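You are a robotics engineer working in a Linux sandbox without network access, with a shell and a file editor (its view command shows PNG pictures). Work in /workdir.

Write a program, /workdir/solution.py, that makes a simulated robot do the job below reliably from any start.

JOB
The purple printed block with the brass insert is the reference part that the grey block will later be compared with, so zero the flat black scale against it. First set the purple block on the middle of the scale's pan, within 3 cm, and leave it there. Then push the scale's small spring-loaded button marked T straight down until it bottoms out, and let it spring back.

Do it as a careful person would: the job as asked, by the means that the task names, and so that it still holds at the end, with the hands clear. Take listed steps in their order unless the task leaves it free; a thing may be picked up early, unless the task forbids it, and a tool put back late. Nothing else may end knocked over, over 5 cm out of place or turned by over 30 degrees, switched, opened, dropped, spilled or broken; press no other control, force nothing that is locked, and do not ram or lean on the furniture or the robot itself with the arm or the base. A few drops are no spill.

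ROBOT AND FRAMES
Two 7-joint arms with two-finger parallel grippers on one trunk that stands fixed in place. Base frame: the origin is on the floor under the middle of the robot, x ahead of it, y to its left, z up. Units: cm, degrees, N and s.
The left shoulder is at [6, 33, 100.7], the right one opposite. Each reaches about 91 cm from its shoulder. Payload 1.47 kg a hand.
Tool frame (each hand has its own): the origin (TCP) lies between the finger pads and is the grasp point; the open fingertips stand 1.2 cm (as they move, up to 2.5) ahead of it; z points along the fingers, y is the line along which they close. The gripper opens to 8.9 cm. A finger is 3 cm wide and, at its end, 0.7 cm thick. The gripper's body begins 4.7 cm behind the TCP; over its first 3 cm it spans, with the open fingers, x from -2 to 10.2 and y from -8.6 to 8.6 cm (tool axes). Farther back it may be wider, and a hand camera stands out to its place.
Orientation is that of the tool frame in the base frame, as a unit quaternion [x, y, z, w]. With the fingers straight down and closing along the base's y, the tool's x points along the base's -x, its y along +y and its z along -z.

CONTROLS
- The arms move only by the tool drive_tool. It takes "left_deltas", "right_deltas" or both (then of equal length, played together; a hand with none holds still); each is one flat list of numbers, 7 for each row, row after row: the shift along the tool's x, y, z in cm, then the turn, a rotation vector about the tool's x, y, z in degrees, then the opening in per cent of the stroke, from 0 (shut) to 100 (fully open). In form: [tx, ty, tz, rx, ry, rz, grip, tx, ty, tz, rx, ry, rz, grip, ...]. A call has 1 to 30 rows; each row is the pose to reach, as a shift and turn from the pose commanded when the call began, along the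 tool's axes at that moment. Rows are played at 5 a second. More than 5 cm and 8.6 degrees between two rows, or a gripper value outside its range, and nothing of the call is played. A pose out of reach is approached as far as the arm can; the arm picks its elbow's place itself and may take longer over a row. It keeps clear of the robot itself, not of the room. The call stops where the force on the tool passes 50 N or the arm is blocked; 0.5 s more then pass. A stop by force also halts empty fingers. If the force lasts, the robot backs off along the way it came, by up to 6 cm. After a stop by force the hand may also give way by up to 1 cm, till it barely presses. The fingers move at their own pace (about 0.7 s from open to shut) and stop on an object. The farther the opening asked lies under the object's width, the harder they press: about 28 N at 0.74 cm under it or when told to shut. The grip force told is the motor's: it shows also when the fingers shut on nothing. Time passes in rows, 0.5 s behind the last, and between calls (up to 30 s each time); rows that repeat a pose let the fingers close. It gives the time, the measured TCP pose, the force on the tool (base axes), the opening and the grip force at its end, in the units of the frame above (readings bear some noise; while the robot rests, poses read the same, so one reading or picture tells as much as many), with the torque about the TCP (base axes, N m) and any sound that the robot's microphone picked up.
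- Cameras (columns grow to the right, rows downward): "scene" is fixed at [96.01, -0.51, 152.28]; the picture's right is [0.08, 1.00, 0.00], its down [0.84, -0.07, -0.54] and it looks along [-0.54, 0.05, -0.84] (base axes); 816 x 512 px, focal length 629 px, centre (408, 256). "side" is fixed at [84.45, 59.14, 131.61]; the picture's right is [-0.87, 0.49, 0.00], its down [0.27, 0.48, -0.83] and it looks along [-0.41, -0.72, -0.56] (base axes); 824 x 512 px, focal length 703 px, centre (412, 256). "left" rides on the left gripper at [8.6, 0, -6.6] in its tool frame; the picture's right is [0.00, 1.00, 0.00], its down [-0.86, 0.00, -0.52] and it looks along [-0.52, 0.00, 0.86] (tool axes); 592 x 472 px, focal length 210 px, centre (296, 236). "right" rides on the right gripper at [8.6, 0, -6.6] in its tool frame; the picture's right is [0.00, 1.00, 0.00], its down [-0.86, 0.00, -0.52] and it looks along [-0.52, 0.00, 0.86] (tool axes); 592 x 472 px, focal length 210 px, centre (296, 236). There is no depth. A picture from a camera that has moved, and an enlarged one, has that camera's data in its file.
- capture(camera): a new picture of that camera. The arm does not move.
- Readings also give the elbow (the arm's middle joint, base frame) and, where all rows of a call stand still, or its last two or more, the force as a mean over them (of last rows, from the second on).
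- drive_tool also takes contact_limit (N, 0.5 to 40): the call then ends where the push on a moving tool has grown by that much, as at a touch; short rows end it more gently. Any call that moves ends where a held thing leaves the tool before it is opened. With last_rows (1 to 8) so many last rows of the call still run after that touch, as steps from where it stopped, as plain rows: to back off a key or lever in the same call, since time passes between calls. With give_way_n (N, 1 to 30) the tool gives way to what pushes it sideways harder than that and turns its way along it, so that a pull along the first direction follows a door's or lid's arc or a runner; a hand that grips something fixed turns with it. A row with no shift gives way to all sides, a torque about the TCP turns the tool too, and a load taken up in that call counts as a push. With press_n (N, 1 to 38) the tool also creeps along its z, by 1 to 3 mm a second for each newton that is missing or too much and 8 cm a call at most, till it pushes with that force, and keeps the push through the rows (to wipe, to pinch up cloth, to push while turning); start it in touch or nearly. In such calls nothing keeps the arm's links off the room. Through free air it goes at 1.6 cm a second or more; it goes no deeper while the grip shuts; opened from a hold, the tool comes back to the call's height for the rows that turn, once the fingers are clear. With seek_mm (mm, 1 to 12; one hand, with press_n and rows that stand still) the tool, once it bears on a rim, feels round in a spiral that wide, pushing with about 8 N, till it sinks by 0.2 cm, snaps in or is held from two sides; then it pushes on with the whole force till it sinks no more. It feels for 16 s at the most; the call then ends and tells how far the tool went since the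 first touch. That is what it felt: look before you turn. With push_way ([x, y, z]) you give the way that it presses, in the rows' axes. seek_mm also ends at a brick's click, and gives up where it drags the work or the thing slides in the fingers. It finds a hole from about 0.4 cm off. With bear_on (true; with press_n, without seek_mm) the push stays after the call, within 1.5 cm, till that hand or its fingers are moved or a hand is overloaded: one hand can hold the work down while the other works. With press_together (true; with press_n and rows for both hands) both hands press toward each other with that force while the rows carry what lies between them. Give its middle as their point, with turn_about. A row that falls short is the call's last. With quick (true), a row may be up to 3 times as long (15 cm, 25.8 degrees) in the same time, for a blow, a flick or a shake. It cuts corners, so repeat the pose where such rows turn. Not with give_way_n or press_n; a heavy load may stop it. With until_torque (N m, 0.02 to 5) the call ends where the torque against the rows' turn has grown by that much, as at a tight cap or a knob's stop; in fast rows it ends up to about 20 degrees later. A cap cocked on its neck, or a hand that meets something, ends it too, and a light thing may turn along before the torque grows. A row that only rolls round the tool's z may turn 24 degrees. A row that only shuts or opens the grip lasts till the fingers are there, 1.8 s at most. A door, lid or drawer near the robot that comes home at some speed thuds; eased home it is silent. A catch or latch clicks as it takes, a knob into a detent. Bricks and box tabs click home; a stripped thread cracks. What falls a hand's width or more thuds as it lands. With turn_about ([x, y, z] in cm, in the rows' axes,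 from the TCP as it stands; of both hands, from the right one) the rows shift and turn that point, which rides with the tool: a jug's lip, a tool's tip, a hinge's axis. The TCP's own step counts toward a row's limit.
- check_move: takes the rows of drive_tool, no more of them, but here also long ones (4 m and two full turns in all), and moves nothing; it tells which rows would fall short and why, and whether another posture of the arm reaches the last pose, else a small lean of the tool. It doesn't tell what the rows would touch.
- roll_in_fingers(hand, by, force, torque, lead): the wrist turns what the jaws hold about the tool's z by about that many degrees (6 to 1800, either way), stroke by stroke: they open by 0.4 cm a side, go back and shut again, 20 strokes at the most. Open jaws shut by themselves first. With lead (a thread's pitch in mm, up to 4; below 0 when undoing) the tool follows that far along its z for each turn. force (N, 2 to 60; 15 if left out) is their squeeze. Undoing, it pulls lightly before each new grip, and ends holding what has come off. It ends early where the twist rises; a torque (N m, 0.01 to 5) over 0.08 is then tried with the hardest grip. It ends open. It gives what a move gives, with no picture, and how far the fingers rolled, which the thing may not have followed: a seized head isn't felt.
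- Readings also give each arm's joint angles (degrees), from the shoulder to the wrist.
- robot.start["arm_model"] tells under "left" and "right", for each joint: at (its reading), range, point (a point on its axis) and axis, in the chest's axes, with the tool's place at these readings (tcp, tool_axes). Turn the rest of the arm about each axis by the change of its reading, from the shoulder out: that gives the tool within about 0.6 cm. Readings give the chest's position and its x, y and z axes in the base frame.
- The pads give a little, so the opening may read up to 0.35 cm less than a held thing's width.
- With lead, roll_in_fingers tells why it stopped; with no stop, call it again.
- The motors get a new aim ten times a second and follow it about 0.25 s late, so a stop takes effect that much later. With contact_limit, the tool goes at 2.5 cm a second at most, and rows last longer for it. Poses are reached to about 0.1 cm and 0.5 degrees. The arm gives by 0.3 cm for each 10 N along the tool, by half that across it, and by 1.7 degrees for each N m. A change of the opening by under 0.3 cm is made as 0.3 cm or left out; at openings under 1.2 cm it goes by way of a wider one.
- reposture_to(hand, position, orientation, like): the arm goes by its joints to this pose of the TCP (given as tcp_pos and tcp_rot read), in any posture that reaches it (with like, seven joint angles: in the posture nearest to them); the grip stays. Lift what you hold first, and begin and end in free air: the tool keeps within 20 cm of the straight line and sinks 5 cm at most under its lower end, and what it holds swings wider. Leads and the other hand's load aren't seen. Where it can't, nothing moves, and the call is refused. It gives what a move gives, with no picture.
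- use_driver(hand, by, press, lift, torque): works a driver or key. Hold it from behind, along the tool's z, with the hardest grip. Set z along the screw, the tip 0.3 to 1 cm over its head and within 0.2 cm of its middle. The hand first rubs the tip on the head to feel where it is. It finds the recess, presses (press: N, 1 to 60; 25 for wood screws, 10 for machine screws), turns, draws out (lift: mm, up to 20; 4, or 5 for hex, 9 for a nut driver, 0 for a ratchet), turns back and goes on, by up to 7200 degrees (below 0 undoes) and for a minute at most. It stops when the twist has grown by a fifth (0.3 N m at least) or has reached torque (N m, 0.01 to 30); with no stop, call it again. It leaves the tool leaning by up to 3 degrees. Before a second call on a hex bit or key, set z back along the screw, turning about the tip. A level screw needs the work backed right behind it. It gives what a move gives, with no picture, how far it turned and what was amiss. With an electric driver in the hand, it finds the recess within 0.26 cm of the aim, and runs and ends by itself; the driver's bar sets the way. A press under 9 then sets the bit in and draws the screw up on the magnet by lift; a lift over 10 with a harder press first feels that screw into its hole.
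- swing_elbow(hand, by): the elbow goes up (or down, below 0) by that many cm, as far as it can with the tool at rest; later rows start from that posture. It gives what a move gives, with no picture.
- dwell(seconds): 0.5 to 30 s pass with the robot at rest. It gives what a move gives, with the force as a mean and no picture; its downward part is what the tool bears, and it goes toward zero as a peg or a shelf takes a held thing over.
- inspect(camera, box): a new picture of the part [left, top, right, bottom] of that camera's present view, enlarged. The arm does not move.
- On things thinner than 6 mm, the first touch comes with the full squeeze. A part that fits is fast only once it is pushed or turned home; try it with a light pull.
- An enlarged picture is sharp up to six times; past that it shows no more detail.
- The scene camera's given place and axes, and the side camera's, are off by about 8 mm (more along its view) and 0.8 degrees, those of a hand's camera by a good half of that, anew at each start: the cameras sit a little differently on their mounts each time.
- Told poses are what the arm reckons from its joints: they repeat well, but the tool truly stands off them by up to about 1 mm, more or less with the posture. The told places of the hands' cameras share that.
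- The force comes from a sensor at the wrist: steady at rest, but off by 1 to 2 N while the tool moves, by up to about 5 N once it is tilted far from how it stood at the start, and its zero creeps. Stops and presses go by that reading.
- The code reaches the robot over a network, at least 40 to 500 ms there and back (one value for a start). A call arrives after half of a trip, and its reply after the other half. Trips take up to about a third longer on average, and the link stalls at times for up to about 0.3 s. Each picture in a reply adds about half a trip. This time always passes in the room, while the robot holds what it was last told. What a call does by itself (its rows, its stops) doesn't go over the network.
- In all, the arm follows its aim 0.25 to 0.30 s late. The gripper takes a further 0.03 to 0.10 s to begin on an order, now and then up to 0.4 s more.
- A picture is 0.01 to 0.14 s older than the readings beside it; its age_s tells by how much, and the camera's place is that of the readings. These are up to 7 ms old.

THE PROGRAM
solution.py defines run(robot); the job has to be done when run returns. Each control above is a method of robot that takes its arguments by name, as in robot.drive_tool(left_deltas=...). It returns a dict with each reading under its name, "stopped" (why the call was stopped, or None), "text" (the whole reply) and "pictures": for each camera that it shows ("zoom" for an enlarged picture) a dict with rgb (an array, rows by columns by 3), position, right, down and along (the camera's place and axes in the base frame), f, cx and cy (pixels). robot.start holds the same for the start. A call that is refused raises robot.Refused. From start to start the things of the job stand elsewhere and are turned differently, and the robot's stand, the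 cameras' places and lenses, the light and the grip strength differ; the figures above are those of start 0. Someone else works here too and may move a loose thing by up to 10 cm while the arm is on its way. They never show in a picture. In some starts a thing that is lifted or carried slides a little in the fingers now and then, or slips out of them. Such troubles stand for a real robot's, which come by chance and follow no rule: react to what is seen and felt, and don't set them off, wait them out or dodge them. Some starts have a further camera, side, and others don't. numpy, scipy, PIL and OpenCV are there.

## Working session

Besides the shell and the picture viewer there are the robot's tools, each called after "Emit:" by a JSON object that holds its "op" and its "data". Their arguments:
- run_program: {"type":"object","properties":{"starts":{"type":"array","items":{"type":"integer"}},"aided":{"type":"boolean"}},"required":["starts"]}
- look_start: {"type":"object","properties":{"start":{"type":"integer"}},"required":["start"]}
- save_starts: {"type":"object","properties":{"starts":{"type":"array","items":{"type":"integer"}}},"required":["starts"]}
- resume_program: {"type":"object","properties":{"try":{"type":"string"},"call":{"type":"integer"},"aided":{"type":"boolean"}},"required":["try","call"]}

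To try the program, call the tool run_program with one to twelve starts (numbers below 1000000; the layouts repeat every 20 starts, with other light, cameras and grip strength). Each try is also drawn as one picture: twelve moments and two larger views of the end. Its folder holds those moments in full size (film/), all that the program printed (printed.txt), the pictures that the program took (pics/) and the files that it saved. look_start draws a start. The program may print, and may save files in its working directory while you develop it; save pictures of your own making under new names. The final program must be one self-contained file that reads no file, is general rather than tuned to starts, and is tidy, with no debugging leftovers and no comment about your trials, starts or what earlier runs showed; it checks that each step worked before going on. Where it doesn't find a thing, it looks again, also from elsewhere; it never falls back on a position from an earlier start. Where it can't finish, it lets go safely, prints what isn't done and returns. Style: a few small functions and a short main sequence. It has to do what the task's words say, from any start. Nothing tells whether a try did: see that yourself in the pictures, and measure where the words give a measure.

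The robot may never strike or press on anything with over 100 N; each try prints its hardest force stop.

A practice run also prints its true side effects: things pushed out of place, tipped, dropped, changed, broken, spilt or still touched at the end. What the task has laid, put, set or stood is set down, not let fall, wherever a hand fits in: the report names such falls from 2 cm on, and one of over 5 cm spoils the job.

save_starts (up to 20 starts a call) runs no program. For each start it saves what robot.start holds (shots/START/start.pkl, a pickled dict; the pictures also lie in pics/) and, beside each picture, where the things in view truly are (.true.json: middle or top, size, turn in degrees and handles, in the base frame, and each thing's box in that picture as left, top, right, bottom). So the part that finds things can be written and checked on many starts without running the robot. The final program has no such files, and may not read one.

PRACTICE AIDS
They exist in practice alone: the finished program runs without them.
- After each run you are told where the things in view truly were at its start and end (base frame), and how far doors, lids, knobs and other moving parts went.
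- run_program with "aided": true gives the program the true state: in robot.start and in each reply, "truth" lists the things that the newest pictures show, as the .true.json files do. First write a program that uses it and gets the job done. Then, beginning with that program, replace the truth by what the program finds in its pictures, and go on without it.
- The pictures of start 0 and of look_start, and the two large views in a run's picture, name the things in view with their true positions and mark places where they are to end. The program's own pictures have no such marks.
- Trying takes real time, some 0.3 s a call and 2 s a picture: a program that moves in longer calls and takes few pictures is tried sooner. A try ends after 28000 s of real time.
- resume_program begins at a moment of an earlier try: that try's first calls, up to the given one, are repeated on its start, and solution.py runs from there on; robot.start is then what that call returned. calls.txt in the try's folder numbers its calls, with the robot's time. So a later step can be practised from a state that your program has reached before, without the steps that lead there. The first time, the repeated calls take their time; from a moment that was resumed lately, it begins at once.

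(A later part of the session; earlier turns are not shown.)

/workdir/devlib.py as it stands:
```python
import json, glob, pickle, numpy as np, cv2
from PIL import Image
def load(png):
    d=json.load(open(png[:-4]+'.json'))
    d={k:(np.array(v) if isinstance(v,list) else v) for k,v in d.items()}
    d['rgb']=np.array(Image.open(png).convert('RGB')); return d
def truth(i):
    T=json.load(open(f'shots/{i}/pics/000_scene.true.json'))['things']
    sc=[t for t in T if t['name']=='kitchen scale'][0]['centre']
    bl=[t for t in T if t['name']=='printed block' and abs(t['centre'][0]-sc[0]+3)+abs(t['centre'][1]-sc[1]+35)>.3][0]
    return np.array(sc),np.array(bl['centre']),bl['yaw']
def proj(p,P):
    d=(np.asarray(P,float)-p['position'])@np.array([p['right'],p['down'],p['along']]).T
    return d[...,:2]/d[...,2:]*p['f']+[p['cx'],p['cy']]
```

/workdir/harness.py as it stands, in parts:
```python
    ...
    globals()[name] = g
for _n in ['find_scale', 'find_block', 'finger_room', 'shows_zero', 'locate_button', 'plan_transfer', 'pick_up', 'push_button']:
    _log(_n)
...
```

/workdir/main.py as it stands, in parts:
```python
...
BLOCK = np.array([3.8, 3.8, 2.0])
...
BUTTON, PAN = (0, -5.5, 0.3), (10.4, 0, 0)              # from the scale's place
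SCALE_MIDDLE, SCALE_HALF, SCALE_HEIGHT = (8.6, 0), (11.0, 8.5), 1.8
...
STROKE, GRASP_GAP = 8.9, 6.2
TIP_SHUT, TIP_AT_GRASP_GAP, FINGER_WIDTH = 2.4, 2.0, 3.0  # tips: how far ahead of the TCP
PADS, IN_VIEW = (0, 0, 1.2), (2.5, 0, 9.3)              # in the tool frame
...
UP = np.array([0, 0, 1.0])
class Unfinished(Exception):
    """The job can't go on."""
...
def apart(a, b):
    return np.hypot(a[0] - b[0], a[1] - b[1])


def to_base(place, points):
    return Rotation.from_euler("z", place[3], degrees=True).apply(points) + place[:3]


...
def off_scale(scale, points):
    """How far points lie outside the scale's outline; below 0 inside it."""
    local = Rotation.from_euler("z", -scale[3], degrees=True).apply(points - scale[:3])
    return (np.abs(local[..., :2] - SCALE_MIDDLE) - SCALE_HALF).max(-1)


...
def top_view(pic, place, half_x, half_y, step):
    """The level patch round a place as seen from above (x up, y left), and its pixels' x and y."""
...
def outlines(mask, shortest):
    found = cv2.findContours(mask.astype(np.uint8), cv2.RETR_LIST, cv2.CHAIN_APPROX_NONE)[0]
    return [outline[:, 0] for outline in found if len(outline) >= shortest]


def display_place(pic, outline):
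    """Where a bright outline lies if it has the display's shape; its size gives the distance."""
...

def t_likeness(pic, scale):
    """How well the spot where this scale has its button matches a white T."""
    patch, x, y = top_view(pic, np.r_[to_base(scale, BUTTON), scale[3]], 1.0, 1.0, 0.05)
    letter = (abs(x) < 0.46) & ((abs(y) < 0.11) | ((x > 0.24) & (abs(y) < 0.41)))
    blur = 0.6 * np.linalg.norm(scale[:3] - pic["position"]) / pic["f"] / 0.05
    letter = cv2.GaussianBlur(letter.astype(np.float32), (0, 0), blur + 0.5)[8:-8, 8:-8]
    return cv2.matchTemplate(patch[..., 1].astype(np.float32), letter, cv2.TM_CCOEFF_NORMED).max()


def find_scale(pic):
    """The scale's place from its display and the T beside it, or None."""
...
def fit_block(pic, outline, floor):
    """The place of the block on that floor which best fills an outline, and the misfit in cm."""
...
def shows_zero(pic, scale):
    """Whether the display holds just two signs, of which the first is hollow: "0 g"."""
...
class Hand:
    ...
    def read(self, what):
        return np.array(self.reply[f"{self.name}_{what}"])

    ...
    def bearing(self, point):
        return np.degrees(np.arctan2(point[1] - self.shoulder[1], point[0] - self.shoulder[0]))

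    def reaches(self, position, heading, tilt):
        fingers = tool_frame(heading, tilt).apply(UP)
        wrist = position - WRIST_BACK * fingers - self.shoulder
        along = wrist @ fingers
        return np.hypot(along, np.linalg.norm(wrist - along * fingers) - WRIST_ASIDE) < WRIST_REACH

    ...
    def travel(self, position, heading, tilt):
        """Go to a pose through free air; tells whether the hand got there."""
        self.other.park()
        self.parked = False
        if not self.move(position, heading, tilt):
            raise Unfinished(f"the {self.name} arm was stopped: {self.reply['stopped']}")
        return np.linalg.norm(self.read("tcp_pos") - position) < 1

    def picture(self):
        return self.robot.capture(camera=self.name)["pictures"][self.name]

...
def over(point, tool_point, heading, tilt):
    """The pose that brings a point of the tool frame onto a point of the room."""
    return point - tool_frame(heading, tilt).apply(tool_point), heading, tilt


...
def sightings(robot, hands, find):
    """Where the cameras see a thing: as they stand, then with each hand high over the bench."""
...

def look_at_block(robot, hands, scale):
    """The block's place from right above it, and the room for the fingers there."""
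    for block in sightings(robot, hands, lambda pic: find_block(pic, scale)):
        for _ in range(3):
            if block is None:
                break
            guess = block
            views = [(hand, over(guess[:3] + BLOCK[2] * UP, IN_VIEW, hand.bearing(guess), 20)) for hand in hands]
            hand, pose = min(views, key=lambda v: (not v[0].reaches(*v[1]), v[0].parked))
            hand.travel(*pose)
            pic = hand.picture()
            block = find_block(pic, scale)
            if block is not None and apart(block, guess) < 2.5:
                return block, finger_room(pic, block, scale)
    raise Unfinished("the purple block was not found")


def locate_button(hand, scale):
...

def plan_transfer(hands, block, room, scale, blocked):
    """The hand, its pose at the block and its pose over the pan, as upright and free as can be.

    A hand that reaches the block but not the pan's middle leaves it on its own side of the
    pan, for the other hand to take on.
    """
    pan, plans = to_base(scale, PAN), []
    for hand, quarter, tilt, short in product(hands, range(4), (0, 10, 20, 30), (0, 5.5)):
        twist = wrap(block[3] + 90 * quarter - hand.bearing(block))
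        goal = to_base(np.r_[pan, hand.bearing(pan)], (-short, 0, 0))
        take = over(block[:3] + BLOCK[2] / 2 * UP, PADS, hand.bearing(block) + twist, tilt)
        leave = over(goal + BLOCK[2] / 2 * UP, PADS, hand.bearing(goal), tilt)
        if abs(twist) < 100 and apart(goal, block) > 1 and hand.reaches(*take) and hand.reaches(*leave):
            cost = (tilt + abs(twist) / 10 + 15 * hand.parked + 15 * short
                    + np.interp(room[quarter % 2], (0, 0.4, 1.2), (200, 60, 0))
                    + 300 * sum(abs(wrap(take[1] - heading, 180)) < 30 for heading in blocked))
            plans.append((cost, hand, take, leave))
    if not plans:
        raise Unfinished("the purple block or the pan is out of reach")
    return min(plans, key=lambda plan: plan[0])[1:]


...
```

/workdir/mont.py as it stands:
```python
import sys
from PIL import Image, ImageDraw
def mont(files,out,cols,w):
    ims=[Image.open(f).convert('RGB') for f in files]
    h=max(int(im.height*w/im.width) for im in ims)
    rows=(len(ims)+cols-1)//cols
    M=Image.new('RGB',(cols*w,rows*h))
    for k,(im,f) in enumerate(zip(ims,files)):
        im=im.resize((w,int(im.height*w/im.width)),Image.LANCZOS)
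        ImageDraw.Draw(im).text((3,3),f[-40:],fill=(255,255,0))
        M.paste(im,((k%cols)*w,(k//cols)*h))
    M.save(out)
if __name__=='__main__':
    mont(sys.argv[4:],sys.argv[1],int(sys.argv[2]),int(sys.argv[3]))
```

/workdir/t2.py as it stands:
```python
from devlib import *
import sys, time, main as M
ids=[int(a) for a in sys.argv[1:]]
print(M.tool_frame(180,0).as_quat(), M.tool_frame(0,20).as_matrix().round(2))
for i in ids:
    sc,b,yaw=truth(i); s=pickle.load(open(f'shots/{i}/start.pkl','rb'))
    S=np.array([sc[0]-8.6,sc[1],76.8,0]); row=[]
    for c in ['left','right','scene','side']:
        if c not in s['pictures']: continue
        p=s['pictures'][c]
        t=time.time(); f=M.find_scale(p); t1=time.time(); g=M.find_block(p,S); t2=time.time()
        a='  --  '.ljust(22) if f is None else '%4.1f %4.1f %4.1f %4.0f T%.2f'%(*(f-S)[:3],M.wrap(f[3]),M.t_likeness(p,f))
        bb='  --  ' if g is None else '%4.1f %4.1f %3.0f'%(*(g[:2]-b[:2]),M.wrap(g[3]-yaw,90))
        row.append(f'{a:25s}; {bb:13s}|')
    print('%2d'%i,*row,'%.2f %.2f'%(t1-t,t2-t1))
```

```bash
cd /workdir; head -48 runs/003_start0/printed.txt | cut -c1-260; ls runs/003_start0/pics | grep png | tr '\n' ' '; python3 mont.py tmp/m1.png 4 480 $(ls runs/003_start0/pics/*.png | grep -v 000_ | head -12)
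```

```text
      TRUTH printed block [55.4, -11.5, 76.0] 115.0 0
      TRUTH kitchen scale tare button [59.4, 4.5, 76.9] None None
      TRUTH kitchen scale [68.0, 10.0, 75.9] -90.0 0
      TRUTH printed block [65.0, -25.0, 76.0] -90.0 0
    find_scale -> [ 58.56   9.47  76.98 359.77]
  2 t1.3 r n2 [43.53, -15.86, 102.97] F[-0.2, 0.1, 0.2] g8.88/0.1 j[83, -21, -50, 119, -16, 75, -140]  
  3 t4.4 r n12 [35.0, -45.02, 102.65] F[-0.1, 0.1, 0.0] g8.88/0.0 j[52, -60, -47, 133, -39, 95, -160]  
  4 t9.5 l n22 [56.34, 8.41, 86.42] F[0.4, 0.0, 0.0] g8.88/0.1 j[76, 41, -62, 101, 41, 63, -25]  
    find_scale -> None
  6 t12.2 l n9 [56.37, 6.08, 86.37] F[0.1, -0.1, 0.0] g8.88/0.0 j[80, 49, -69, 97, 49, 69, 26]  
    find_scale -> [59.28  9.78 76.59  0.26]
    shows_zero -> True
    find_block -> [ 54.85 -11.66  74.79  23.73]
  9 t15.6 l n11 [50.72, -7.94, 84.67] F[0.3, -0.3, 0.4] g8.88/0.0 j[92, 38, -54, 110, 54, 35, -35]  
    find_block -> [ 55.24 -11.67  74.79  24.95]
    finger_room -> (0.00, 0.00)
    plan_transfer -> (left, ([ 55.24 -11.67  76.99], -65.05, 0), ([69.68  9.83 78.79], -19.99, 0))
 11 t17.7 l n6 [55.23, -11.74, 83.82] F[-0.1, -0.2, -0.1] g6.19/0.2 j[68, 56, -45, 68, 39, 71, -41]  
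    find_block -> [ 55.15 -11.35  74.79  26.15]
 13 t19.2 l n3 [55.31, -11.65, 80.59] F[-0.2, -0.2, 0.1] g6.19/0.0 j[69, 58, -46, 69, 41, 67, -42]  
 14 t23.2 l n21 [55.31, -11.67, 77.08] F[-0.3, -0.2, 0.9] g6.19/0.0 j[68, 61, -43, 70, 42, 64, -42] stopped in row 17 (left hand): the force on the tool changed by as much as was asked; the commanded pose now lies on the row's line, as far along as the tool go
 15 t24.3 l n2 [55.3, -11.62, 77.74] F[0.1, -0.2, 0.1] g6.19/0.2 j[68, 60, -44, 70, 42, 65, -42]  
 16 t25.9 l n3 [55.27, -11.62, 77.77] F[-0.4, -0.2, 0.4] g3.8/27.5 j[69, 60, -44, 71, 42, 64, -42]  
      TRUTH printed block [55.2, -11.5, 76.0] 115.0 0
    pick_up -> True
 17 t27.8 l n6 [55.27, -11.64, 81.79] F[-0.1, -0.3, -0.2] g3.8/27.2 j[69, 56, -45, 70, 39, 67, -41]  
 18 t30.1 l n14 [64.82, 2.43, 81.74] F[0.2, 0.1, 0.1] g0.44/3.4 j[56, 58, -49, 69, 43, 70, -28] stopped in row 9 (left hand): the held thing left the tool; the commanded pose is now the measured one 
      TRUTH printed block [61.2, -2.9, 76.0] 133.0 0
 19 t31.3 l n3 [64.86, 2.51, 85.58] F[0.1, -0.1, 0.1] g0.0/23.0 j[55, 55, -49, 67, 41, 73, -27]  
 20 t33.2 l n3 [64.85, 2.42, 85.59] F[-0.1, 0.2, 0.0] g8.88/0.0 j[55, 56, -49, 67, 40, 74, -26]  
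 21 t34.9 l n5 [56.95, 8.69, 85.97] F[0.0, -0.1, -0.1] g8.88/0.1 j[73, 40, -59, 100, 39, 62, -25]  
    find_scale -> None
 23 t37.6 l n9 [57.21, 6.35, 86.06] F[-0.2, 0.0, -0.3] g8.88/0.0 j[77, 49, -67, 95, 48, 68, 28]  
    find_scale -> None
 25 t41.8 l n16 [58.86, 10.03, 85.97] F[0.0, 0.1, 0.2] g8.88/0.0 j[63, 37, -49, 97, 32, 60, -77]  
    find_scale -> [59.26 10.07 76.62  0.18]
    shows_zero -> True
    find_block -> [60.68 -3.17 74.82 37.88]
 28 t44.5 l n8 [56.03, -0.13, 84.79] F[-0.2, -0.3, 0.0] g8.88/0.0 j[82, 35, -53, 112, 51, 33, -34]  
    find_block -> None
    find_block -> None
    find_block -> [61.5  -3.29 74.82 44.43]
 32 t46.3 l n2 [56.85, -0.31, 84.7] F[-0.2, -0.4, 0.0] g8.88/0.0 j[81, 36, -52, 110, 51, 33, -34]  
    find_block -> None
    find_block -> None
 35 t48.9 l n7 [52.06, -2.06, 100.71] F[0.0, -0.1, -0.5] g8.88/0.0 j[116, 32, -87, 112, 33, 45, 2]  
    find_block -> [61.27 -3.11 74.82 42.68]
 37 t51.2 l n7 [56.61, -0.06, 84.61] F[0.2, -0.5, -0.2] g8.88/0.1 j[81, 36, -52, 111, 51, 33, -34]  
000_left.png 000_right.png 000_scene.png 000_side.png 001_right.png 006_zoom.png 008_zoom.png 009_right.png 012_left.png 014_left.png 026_zoom.png 029_zoom.png 032_zoom.png 033_right.png 035_left.png 036_left.png 037_scene.png 039_left.png 040_side.png 042_left.png 045_left.png 047_left.png 050_left.png 056_right.png 058_right.png 061_right.png 063_right.png 
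```

View /workdir/tmp/m1.png

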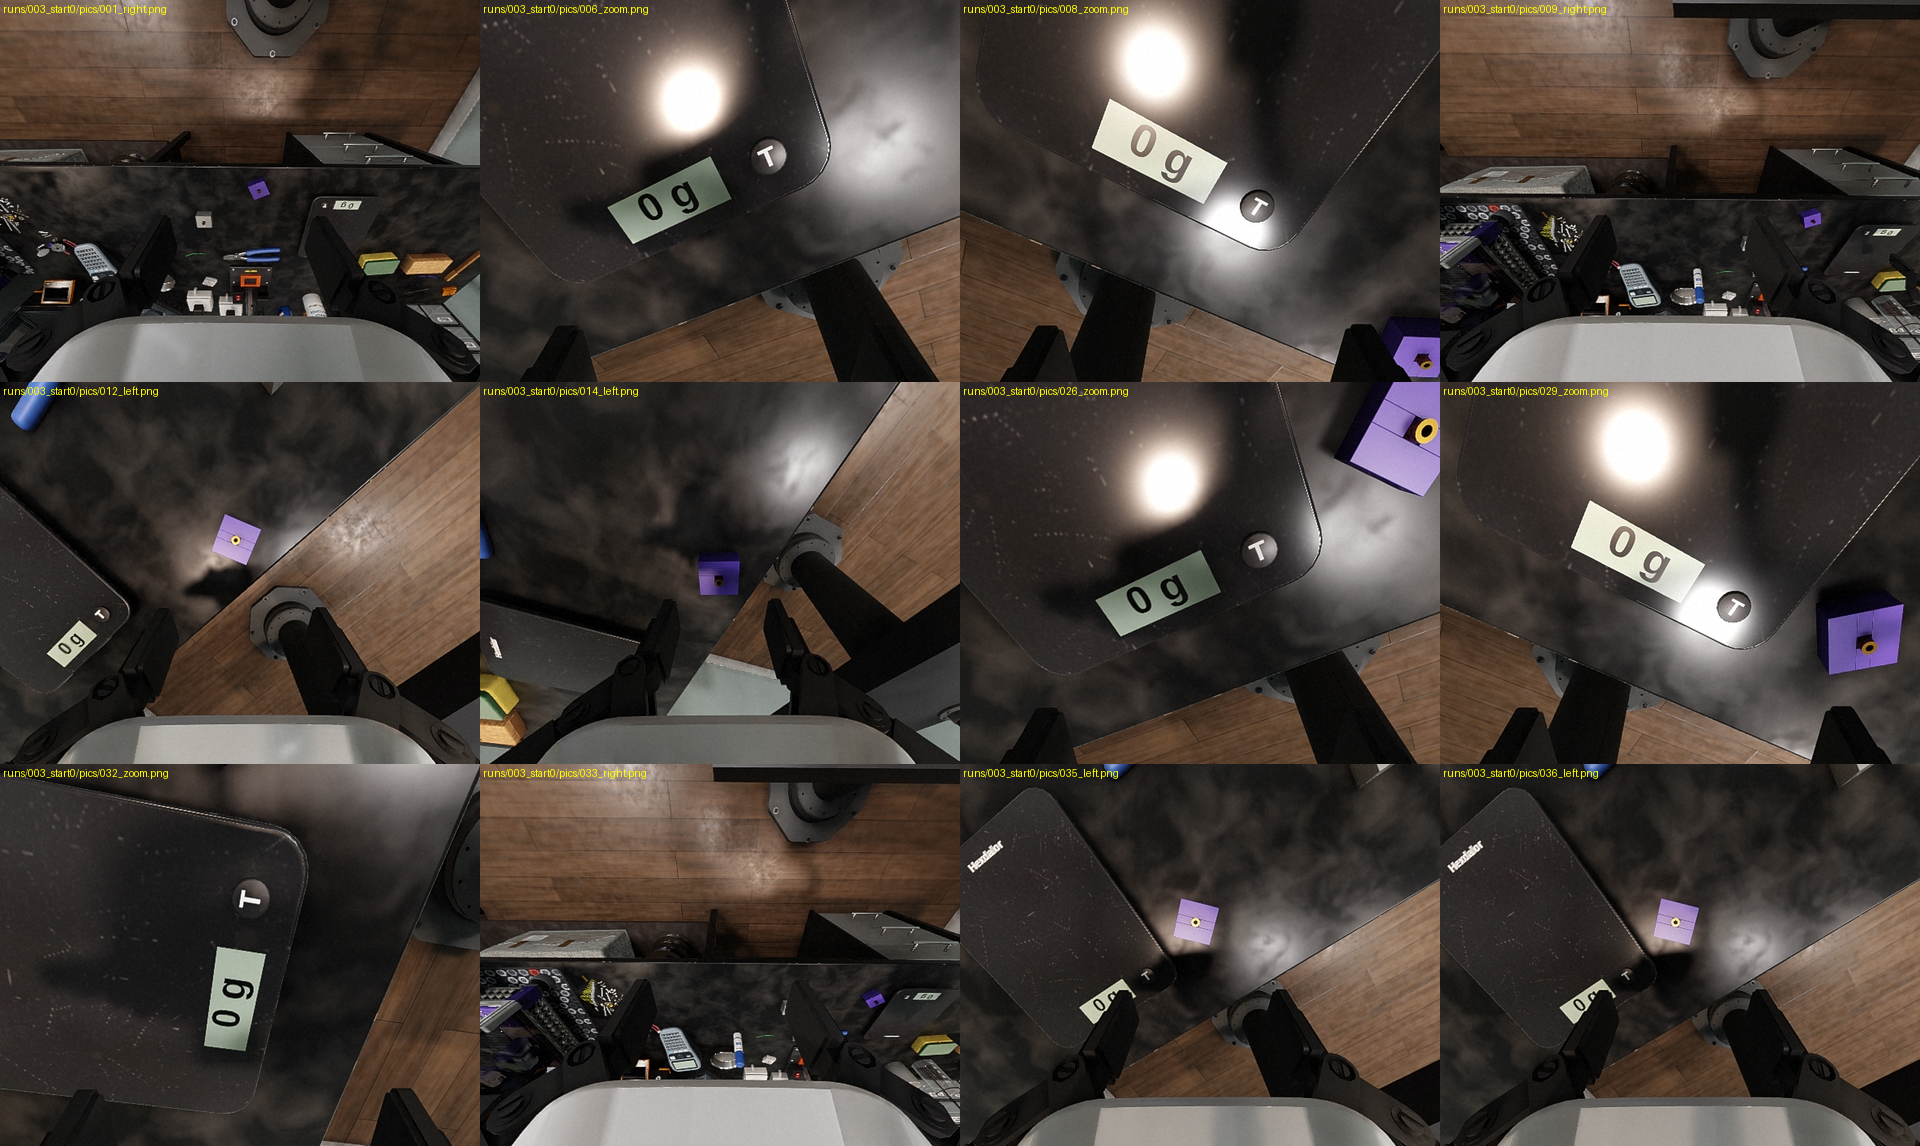

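```bash
cd /workdir; cat > t3.py <<'E'
from devlib import *
import main as M
np.set_printoptions(precision=2,suppress=True)
P='runs/003_start0/pics/'
for n in ['006_zoom','026_zoom','029_zoom']:
    p=load(P+n+'.png')
    for level in range(50,240,15):
        for o in M.outlines(p['rgb'][...,1]>level,50):
            pl=M.display_place(p,o)
            if pl is not None and pl[2]>60: print(n,level,pl,M.t_likeness(p,pl),M.t_likeness(p,pl+[0,0,0,180]))
out=[]
for n in ['035_left','012_left']:
    p=load(P+n+'.png'); hsv=cv2.cvtColor(cv2.GaussianBlur(p['rgb'],(3,3),0),cv2.COLOR_RGB2HSV)
    m=cv2.inRange(hsv,(119,45,30),(145,255,255))
    out.append(np.hstack([p['rgb'][150:260,240:350],np.dstack([m]*3)[150:260,240:350]]))
    print(hsv[175:215:2,283])
p=load(P+'012_left.png')
patch,x,y=M.top_view(p,np.array([55.24,-11.67,76.79,24.95]),7,7,.1)
e=cv2.Canny(cv2.GaussianBlur(patch,(3,3),0),70,140)
out.append(cv2.resize(np.hstack([patch,np.dstack([e]*3)]),(220,110)))
Image.fromarray(cv2.resize(np.vstack(out),None,fx=3,fy=3,interpolation=0)).save('tmp/m1.png')
E
python3 t3.py
```

```text
006_zoom 50 [59.25  9.83 76.81  0.3 ] 0.6824423 0.4322431
006_zoom 65 [59.23  9.86 76.73  0.14] 0.69127756 0.42935476
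006_zoom 80 [59.21  9.88 76.65  0.11] 0.6929957 0.43480855
006_zoom 95 [59.21  9.88 76.65  0.13] 0.6906694 0.4284764
026_zoom 50 [59.25  9.88 76.76  0.22] 0.67525953 0.3832027
026_zoom 65 [59.24  9.89 76.72  0.22] 0.6827805 0.3782594
026_zoom 80 [59.23  9.9  76.66  0.25] 0.6811396 0.37868035
026_zoom 125 [ 57.52  -6.42  67.03 132.9 ] 0.3909651 0.0
026_zoom 140 [ 57.5   -6.46  66.92 132.9 ] 0.37201 0.0
[[135  75 198]
 [136  73 199]
 [136  69 200]
 [136  68 200]
 [138  64 203]
 [137  63 202]
 [138  62 194]
 [140  58 190]
 [142  49 194]
 [147  39 188]
 [153  36 186]
 [152  35 189]
 [144  44 181]
 [143  38 206]
 [142  37 207]
 [142  37 211]
 [143  37 213]
 [141  34 213]
 [143  33 214]
 [142  35 214]]
[[133  88 204]
 [133  86 204]
 [133  83 204]
 [134  80 204]
 [134  78 205]
 [134  80 205]
 [134  83 194]
 [135  72 202]
 [137  65 193]
 [141  58 185]
 [143  50 183]
 [142  59 169]
 [139  58 195]
 [138  55 204]
 [138  54 208]
 [138  52 212]
 [139  50 214]
 [138  48 216]
 [139  47 218]
 [138  46 218]]
```

View /workdir/tmp/m1.png

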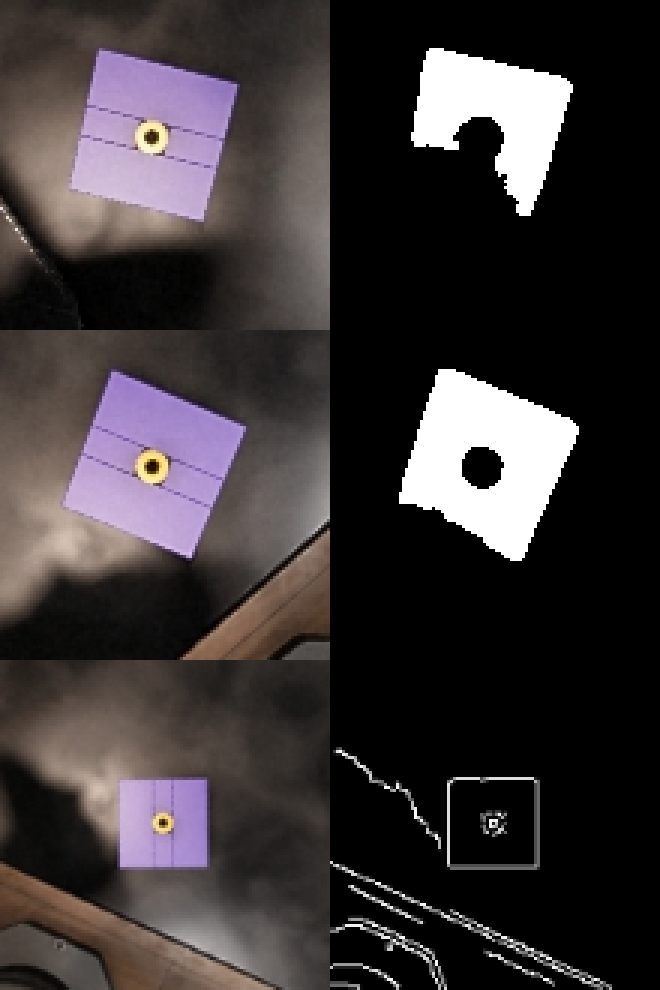

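```bash
cd /workdir; python3 - <<'E'
import re
s=open('main.py').read()
def swap(name,new):
    global s
    m=re.search(r'^def '+name+r'\(.*?(?=\n\n\n)',s,re.S|re.M); assert m,name
    s=s[:m.start()]+new.strip('\n')+s[m.end():]
swap('t_likeness','''
def t_likeness(pic, scale):
    """How well the spot where this scale has its button matches a white T."""
    patch, x, y = top_view(pic, np.r_[to_base(scale, BUTTON), scale[3]], 1.0, 1.0, 0.05)
    strokes = cv2.morphologyEx(patch[..., 1], cv2.MORPH_TOPHAT, np.ones((11, 11), np.uint8))
    letter = (abs(x) < 0.46) & ((abs(y) < 0.11) | ((x > 0.24) & (abs(y) < 0.41)))
    blur = 0.6 * np.linalg.norm(scale[:3] - pic["position"]) / pic["f"] / 0.05
    letter = cv2.GaussianBlur(255 * letter.astype(np.uint8), (0, 0), blur + 0.5)[8:-8, 8:-8]
    return cv2.matchTemplate(strokes, letter, cv2.TM_CCOEFF_NORMED).max()
''')
swap('find_block','''
def purple_outlines(pic):
    """The outlines of compact purple patches, from faint (in glare or shade) to strong."""
    rgb = cv2.GaussianBlur(pic["rgb"], (3, 3), 0)
    hue = cv2.cvtColor(rgb, cv2.COLOR_RGB2HSV)[..., 0]
    strength = cv2.subtract(rgb[..., 2], rgb[..., 1]) * ((hue > 118) & (hue < 165))
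    for level in (9, 14, 22, 35):
        mask = cv2.morphologyEx((strength > level).astype(np.uint8), cv2.MORPH_OPEN, np.ones((3, 3), np.uint8))
        for outline in outlines(mask, 40):
            patch = cv2.fillPoly(np.zeros_like(mask), [outline], 1) > 0
            if patch.sum() > 0.75 * cv2.contourArea(cv2.convexHull(outline)) and np.percentile(strength[patch], 75) > 30:
                yield outline


def find_block(pic, scale):
    """The purple block's place, on the bench or on the scale, or None."""
    fits = []
    for outline in purple_outlines(pic):
        block, misfit = fit_block(pic, outline, scale[2])
        if off_scale(scale, block[:3]) > 0:
            block, misfit = fit_block(pic, outline, scale[2] - SCALE_HEIGHT)
        if misfit < 0.35 and apart(block, scale) < 60:
            fits.append((misfit, block))
    return min(fits, key=lambda f: f[0])[1] if fits else None
''')
swap('finger_room','''
def crowding(pic, block, scale):
    """From 0 to 1: how much stands where the fingers come down, closing along the block's y or x.

    Things show as sharp edges, unlike the bench's grain, glare and shadows.
    """
    patch, x, y = top_view(pic, block + [0, 0, BLOCK[2], 0], 7, 7, 0.1)
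    fine, coarse = (cv2.GaussianBlur(patch.astype(np.float32), (0, 0), sigma) for sigma in (0.7, 1.6))
    taken = np.interp(np.abs(fine - coarse).max(-1), (6, 16), (0, 1))
    if off_scale(scale, block[:3]) > 0:
        points = to_base(block, np.c_[x.ravel(), y.ravel(), np.zeros(x.size)])
        taken[off_scale(scale, points).reshape(x.shape) < 0] = 1
    taken[np.maximum(abs(x), abs(y)) < BLOCK[0] / 2 + 0.7] = 0
    aside = [np.maximum(abs(a) - FINGER_WIDTH / 2, abs(b) - GRASP_GAP / 2 - 1) for a, b in ((x, y), (y, x))]
    return [(taken * np.interp(distance, (0, 1), (1, 0))).max() for distance in aside]
''')
swap('look_at_block','''
def look_at_block(robot, hands, scale):
    """The block's place from close above it, and how crowded it is round it."""
    for guess in sightings(robot, hands, lambda pic: find_block(pic, scale)):
        for shift in ((0, 0, 0), (0, 6, 0), (0, -6, 0), (-5, 0, 0)) if guess is not None else ():
            poses = {hand: over(guess[:3] + BLOCK[2] * UP, np.add(IN_VIEW, shift), hand.bearing(guess), 20)
                     for hand in hands}
            hand = min(hands, key=lambda hand: (not hand.reaches(*poses[hand]), hand.parked))
            hand.travel(*poses[hand])
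            pic = hand.picture()
            block = find_block(pic, scale)
            if block is not None:
                if apart(block, guess) < 3:
                    return block, crowding(pic, block, scale)
                guess = block
    raise Unfinished("the purple block was not found")
''')
s=s.replace("np.interp(room[quarter % 2], (0, 0.4, 1.2), (200, 60, 0))","200 * crowded[quarter % 2]").replace("block, room","block, crowded")
open('main.py','w').write(s)
E
sed -i "s/'finger_room'/'crowding'/" harness.py
cat > t4.py <<'E'
from devlib import *
import main as M, sys
np.set_printoptions(precision=2,suppress=True)
S=np.array([59.4,10,76.8,0])
for f in sorted(glob.glob('runs/00[23]_start0/pics/*.png')):
    p=load(f); s=M.find_scale(p); b=M.find_block(p,S)
    print(f[5:8],f[-13:], s, None if s is None else ('%.2f/%.2f'%(M.t_likeness(p,s),M.t_likeness(p,s+[0,0,0,180])),M.shows_zero(p,s)), b, None if b is None else np.round(M.crowding(p,b,S),2))
E
python3 t4.py; python3 t2.py $(seq 0 19) | tail -20; cat main.py harness.py > solution.py
```

```text
002 /000_left.png [ 59.62  10.01  76.48 359.9 ] ('0.90/0.55', True) [ 55.56 -11.32  75.    27.88] [0. 0.]
002 000_right.png [ 58.69   9.58  76.8  359.76] ('0.91/0.46', False) [ 54.58 -11.56  75.    25.86] [0.   0.08]
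002 000_scene.png [59.68  9.44 75.93  0.35] ('0.88/0.46', True) [ 56.14 -11.79  75.    27.84] [0.73 0.78]
002 /000_side.png [61.06 11.31 78.42  0.45] ('0.91/0.44', True) [ 56.33 -12.34  75.    24.15] [0.34 0.85]
002 /007_left.png None None [ 55.45 -11.57  75.    24.74] [0.5  0.97]
002 /008_zoom.png None None None None
002 /010_left.png [59.26  9.85 76.83  0.13] ('0.92/0.35', True) [ 55.38 -11.36  75.    24.7 ] [0.7 1. ]
002 /012_zoom.png [59.25  9.93 76.69  0.16] ('0.89/0.37', True) None None
002 /014_left.png None None [ 55.31 -11.35  75.    29.43] [0.61 0.87]
002 /015_zoom.png None None None None
002 /018_left.png None None [ 55.27 -11.67  75.    27.31] [0.18 0.43]
002 /019_zoom.png None None [ 55.27 -11.62  75.    25.82] [0.29 0.86]
002 /021_left.png [59.3   9.79 76.75  0.06] ('0.91/0.30', True) [ 55.42 -11.36  75.    23.2 ] [0.61 1.  ]
002 /023_left.png None None None None
002 /024_zoom.png None None None None
002 /043_left.png None None None None
003 /000_left.png [ 59.62  10.01  76.48 359.9 ] ('0.90/0.55', True) [ 55.56 -11.32  75.    27.88] [0. 0.]
003 000_right.png [ 58.69   9.58  76.8  359.76] ('0.91/0.46', False) [ 54.58 -11.56  75.    25.86] [0.   0.08]
003 000_scene.png [59.68  9.44 75.93  0.35] ('0.88/0.46', True) [ 56.14 -11.79  75.    27.84] [0.73 0.78]
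003 /000_side.png [61.06 11.31 78.42  0.45] ('0.91/0.44', True) [ 56.33 -12.34  75.    24.15] [0.34 0.85]
003 001_right.png [ 58.56   9.47  76.98 359.77] ('0.89/0.38', False) [ 54.62 -11.53  75.    26.64] [0.   0.03]
003 /006_zoom.png [59.22  9.87 76.69  0.13] ('0.80/0.33', True) None None
003 /008_zoom.png [59.28  9.78 76.59  0.26] ('0.88/0.35', True) None None
003 009_right.png [ 57.29   6.6   78.4  359.72] ('0.76/0.31', False) [ 54.69 -11.82  75.    23.9 ] [0.05 0.  ]
003 /012_left.png [59.17  9.72 76.76  0.47] ('0.94/0.21', True) [ 55.26 -11.61  75.    25.07] [0.6 1. ]
003 /014_left.png None None [ 55.25 -11.53  75.    25.59] [0.13 0.65]
003 /026_zoom.png [59.24  9.89 76.72  0.22] ('0.78/0.26', True) None None
003 /029_zoom.png None None [61.16 -3.06 75.   42.98] [0.68 0.8 ]
003 /032_zoom.png [59.26 10.07 76.62  0.18] ('0.87/0.32', True) None None
003 033_right.png [ 57.38   6.74  78.29 359.73] ('0.77/0.14', False) [60.56 -3.36 75.   36.21] [0.5 0.1]
003 /035_left.png None None [61.11 -3.06 75.   42.91] [0.6  0.78]
003 /036_left.png None None [61.1  -3.06 75.   42.9 ] [0.6  0.79]
003 037_scene.png [59.52  9.47 75.59  0.35] ('0.89/0.39', True) [61.6  -3.3  75.   44.24] [0.61 0.6 ]
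003 /039_left.png None None [61.07 -3.08 75.   43.25] [0.5  0.76]
003 /040_side.png [61.04 11.28 78.38  0.54] ('0.93/0.31', True) [62.17 -3.52 75.   41.6 ] [0.3  0.63]
003 /042_left.png [59.3   9.69 77.09  0.01] ('0.87/0.50', True) [61.21 -3.04 75.   46.63] [0.7 0.6]
003 /045_left.png None None [61.09 -3.05 75.   43.17] [0.6 0.8]
003 /047_left.png [ 59.36  10.01  77.05 360.21] ('0.86/0.29', True) [61.21 -3.03 75.   43.1 ] [0.6 0.5]
003 /050_left.png None None [61.06 -3.07 75.   43.32] [0.6 0.8]
003 056_right.png [ 60.34  10.07  76.46 359.57] ('0.85/0.50', True) [62.04 -2.9  75.   41.39] [0.7 0.5]
003 058_right.png [ 60.23  10.    76.72 359.47] ('0.80/0.25', True) [61.89 -2.86 75.   42.11] [0.9  0.73]
003 061_right.png [ 60.45   9.68  77.13 359.31] ('0.85/0.54', True) [62.17 -2.85 75.   40.01] [0.9 0.6]
003 063_right.png [ 60.23  10.04  76.65 359.45] ('0.82/0.41', True) [61.89 -2.83 75.   42.01] [0.9  0.75]
 0  0.2  0.0 -0.3   -0 T0.90;  0.2  0.2   3| -0.7 -0.4 -0.0   -0 T0.91; -0.8 -0.1   1|  0.3 -0.6 -0.9    0 T0.88;  0.7 -0.3   3|  1.7  1.3  1.6    0 T0.91;  0.9 -0.8  -1| 0.05 0.09
 1 -0.4  0.1  1.1   -0 T0.92;  0.9 -1.1  -2| -0.9 -1.8  1.3    0 T0.89; -0.0  0.0  -2| -0.2  2.0  2.8   -0 T0.88; -1.8 -1.5  -1|  0.2 -0.7  0.4   -0 T0.93; -0.1 -0.3   1| 0.05 0.05
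 2  0.2  0.6  0.3    0 T0.82;  0.8  0.4   6| -1.0 -2.0  0.9   -0 T0.88; -0.4 -0.0   2|  0.2 -0.3  0.8    1 T0.92; -0.2 -0.4   2|  0.2  0.5  0.7   -0 T0.88; -0.2 -0.0  -2| 0.04 0.07
 3  0.1  0.1 -0.1    0 T0.91;   --         | -0.6 -0.5  0.3   -0 T0.90; -0.2  0.1  -0|  1.8  0.3 -0.3   -0 T0.92;  1.6  0.6  -3| -2.2  0.9 -2.4    1 T0.94; -0.9 -1.0   1| 0.04 0.06
 4 -0.2  0.3  1.0   -0 T0.93;  1.0 -1.0   5| -2.2 -1.6  2.6   -0 T0.83;  0.1  0.5   3|   --                     ;  0.2  1.2  -3|  0.6  0.4 -0.2   -0 T0.96;  0.5  0.4   0| 0.03 0.10
 5 -0.3  0.0  0.1    0 T0.92; -0.0  0.2  -2| -0.4 -0.5 -0.8    0 T0.92; -0.6  0.1   0| -0.1  0.0  0.2    0 T0.96; -0.3  0.1   2|  0.2 -0.3 -0.6    0 T0.89;  0.5  0.1  -4| 0.04 0.08
 6  0.4  0.6  0.7    0 T0.89;  1.0  0.1  -2| -0.4 -1.4  1.1    0 T0.90; -0.1 -0.0   1| -0.4 -1.6  0.3    1 T0.94; -0.6 -1.0   1| -0.7  0.2 -0.4    0 T0.92; -0.8  0.3  -1| 0.05 0.06
 7  0.1  0.0  0.6    0 T0.89;  0.8 -0.7  -2| -0.8 -0.1  1.2    0 T0.84;  0.2  0.5  -0|   --                     ;  0.2 -1.0   0|  0.2 -0.7  0.5    0 T0.92; -0.1 -0.0  -0| 0.06 0.06
 8 -1.0  0.7  1.5    0 T0.90; -0.1 -0.0  -5|   --                     ; -0.1  0.3   0| -0.4 -1.7 -0.1    1 T0.88; -0.0 -1.7  -4|  0.6  0.2  0.3   -1 T0.95; -0.2  0.6  -0| 0.03 0.06
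 9  0.6  0.3  0.0   -0 T0.88;   --         |  0.5 -0.5  0.0    0 T0.88;  0.8  0.1  -3|  0.2 -1.0  1.4    1 T0.85; -0.9 -0.6  -0| -1.5  1.2  1.5   -0 T0.95; -0.7 -0.7  -1| 0.04 0.06
10   --                     ; -0.1 -0.2  -5| -1.2 -0.8  0.4   -0 T0.90; -0.4 -0.0  -1|  1.8 -1.4  1.0    0 T0.92;  1.0 -2.4  -1|  0.8 -0.8  1.1    0 T0.95; -0.2 -0.1   2| 0.04 0.07
11 -0.3  0.8  0.7    0 T0.87;  0.2  0.5  -4| -0.2 -0.0 -1.2    0 T0.85; -1.2 -0.4  -4|  0.4  1.1  0.8    0 T0.93;  0.3  0.6   2| -0.1 -0.9  0.4   -0 T0.89; -0.1 -0.8   2| 0.03 0.12
12  0.4  0.0  0.3   -0 T0.94;  0.6 -0.2   3|  0.3  0.9  0.2   -0 T0.87;  0.5  0.8  -2|  1.4 -1.9  1.3   -0 T0.94;  0.1 -1.2  -1|  0.8  0.9  0.8   -1 T0.93;  0.2 -0.2  -1| 0.04 0.09
13 -0.3 -0.2  0.7    1 T0.91;  0.5 -0.3  -4| -0.3 -2.0  0.8   -0 T0.87;  0.5 -0.1   1| -0.1  0.3  1.7   -0 T0.90; -1.5 -0.0  -1| -0.3 -0.7  0.8   -0 T0.93; -0.6 -0.2   1| 0.04 0.12
14 -0.2 -0.1 -0.2    0 T0.92; -0.0  0.1  -2| -0.4 -1.7  2.0   -0 T0.89;  0.6  0.3   0| -0.5 -1.5  0.5   -0 T0.89; -0.9 -0.5  -1|  0.3 -0.1  0.0   -0 T0.92;  0.1  0.3   0| 0.03 0.07
15 -0.8  0.5  1.0    0 T0.87;  0.1 -0.6  -2| -0.1 -0.2  0.4    0 T0.91;  0.2  0.5   2|  0.8 -0.0  2.7    0 T0.95;  0.4  1.7   0| -0.8  0.2  0.1   -0 T0.93; -0.9  0.2   1| 0.04 0.08
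16  0.6 -0.3 -1.1    0 T0.86;  0.1 -0.5   3| -0.7 -0.5  0.4    0 T0.88; -0.1  0.1  -1|   --                     ; -1.5 -0.2  -2| -0.6 -2.2  1.4    1 T0.96; -1.1 -0.4   1| 0.03 0.09
17  0.7  0.4 -0.8    0 T0.89;  0.3  0.9  -4| -0.7 -1.3  1.4   -0 T0.91;  0.3 -0.2   1|  1.9 -0.8  0.4    0 T0.90;  1.7 -0.8   1| -0.5 -0.3 -0.8    0 T0.96;  0.0 -0.7   1| 0.04 0.06
18 -2.9 -0.3  2.8    0 T0.78;   --         | -1.3 -1.6  0.4    0 T0.82; -0.8 -0.6   0|  2.1  1.3  1.7    0 T0.82;  1.3 -0.1  -3|  0.3 -0.0  0.4   -0 T0.93; -0.3  0.3  -1| 0.04 0.08
19 -2.6  0.8  2.4   -0 T0.75; -0.2  0.2  -4|  0.7 -0.4 -0.6   -0 T0.87;  0.6 -0.6  -3|  1.6  1.2  0.9    0 T0.89;  1.6  0.5   0|  0.2  0.8  1.3   -0 T0.88; -0.3  1.4  -0| 0.04 0.12
```

```bash
cd /workdir; python3 - <<'E'
s=open('main.py').read()
a=s.index("    fine, coarse = (cv2.GaussianBlur(patch.astype"); b=s.index("    if off_scale(scale, block[:3]) > 0:\n        points")
s=s[:a]+'''    steps = cv2.morphologyEx(cv2.medianBlur(patch, 3), cv2.MORPH_GRADIENT, np.ones((3, 3), np.uint8))
    taken = np.interp(steps.max(-1), (30, 80), (0, 1))
'''+s[b:]
open('main.py','w').write(s)
E
python3 t4.py | grep -E '012_left|018_left|035_left|058_right|014_left'; cat main.py harness.py > solution.py
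```

```text
002 /014_left.png None None [ 55.31 -11.35  75.    29.43] [0.9  0.94]
002 /018_left.png None None [ 55.27 -11.67  75.    27.31] [0.1  0.22]
003 /012_left.png [59.17  9.72 76.76  0.47] ('0.94/0.21', True) [ 55.26 -11.61  75.    25.07] [0.78 0.96]
003 /014_left.png None None [ 55.25 -11.53  75.    25.59] [0.11 0.56]
003 /035_left.png None None [61.11 -3.06 75.   42.91] [0.68 0.7 ]
003 058_right.png [ 60.23  10.    76.72 359.47] ('0.80/0.25', True) [61.89 -2.86 75.   42.11] [0.94 0.7 ]
```

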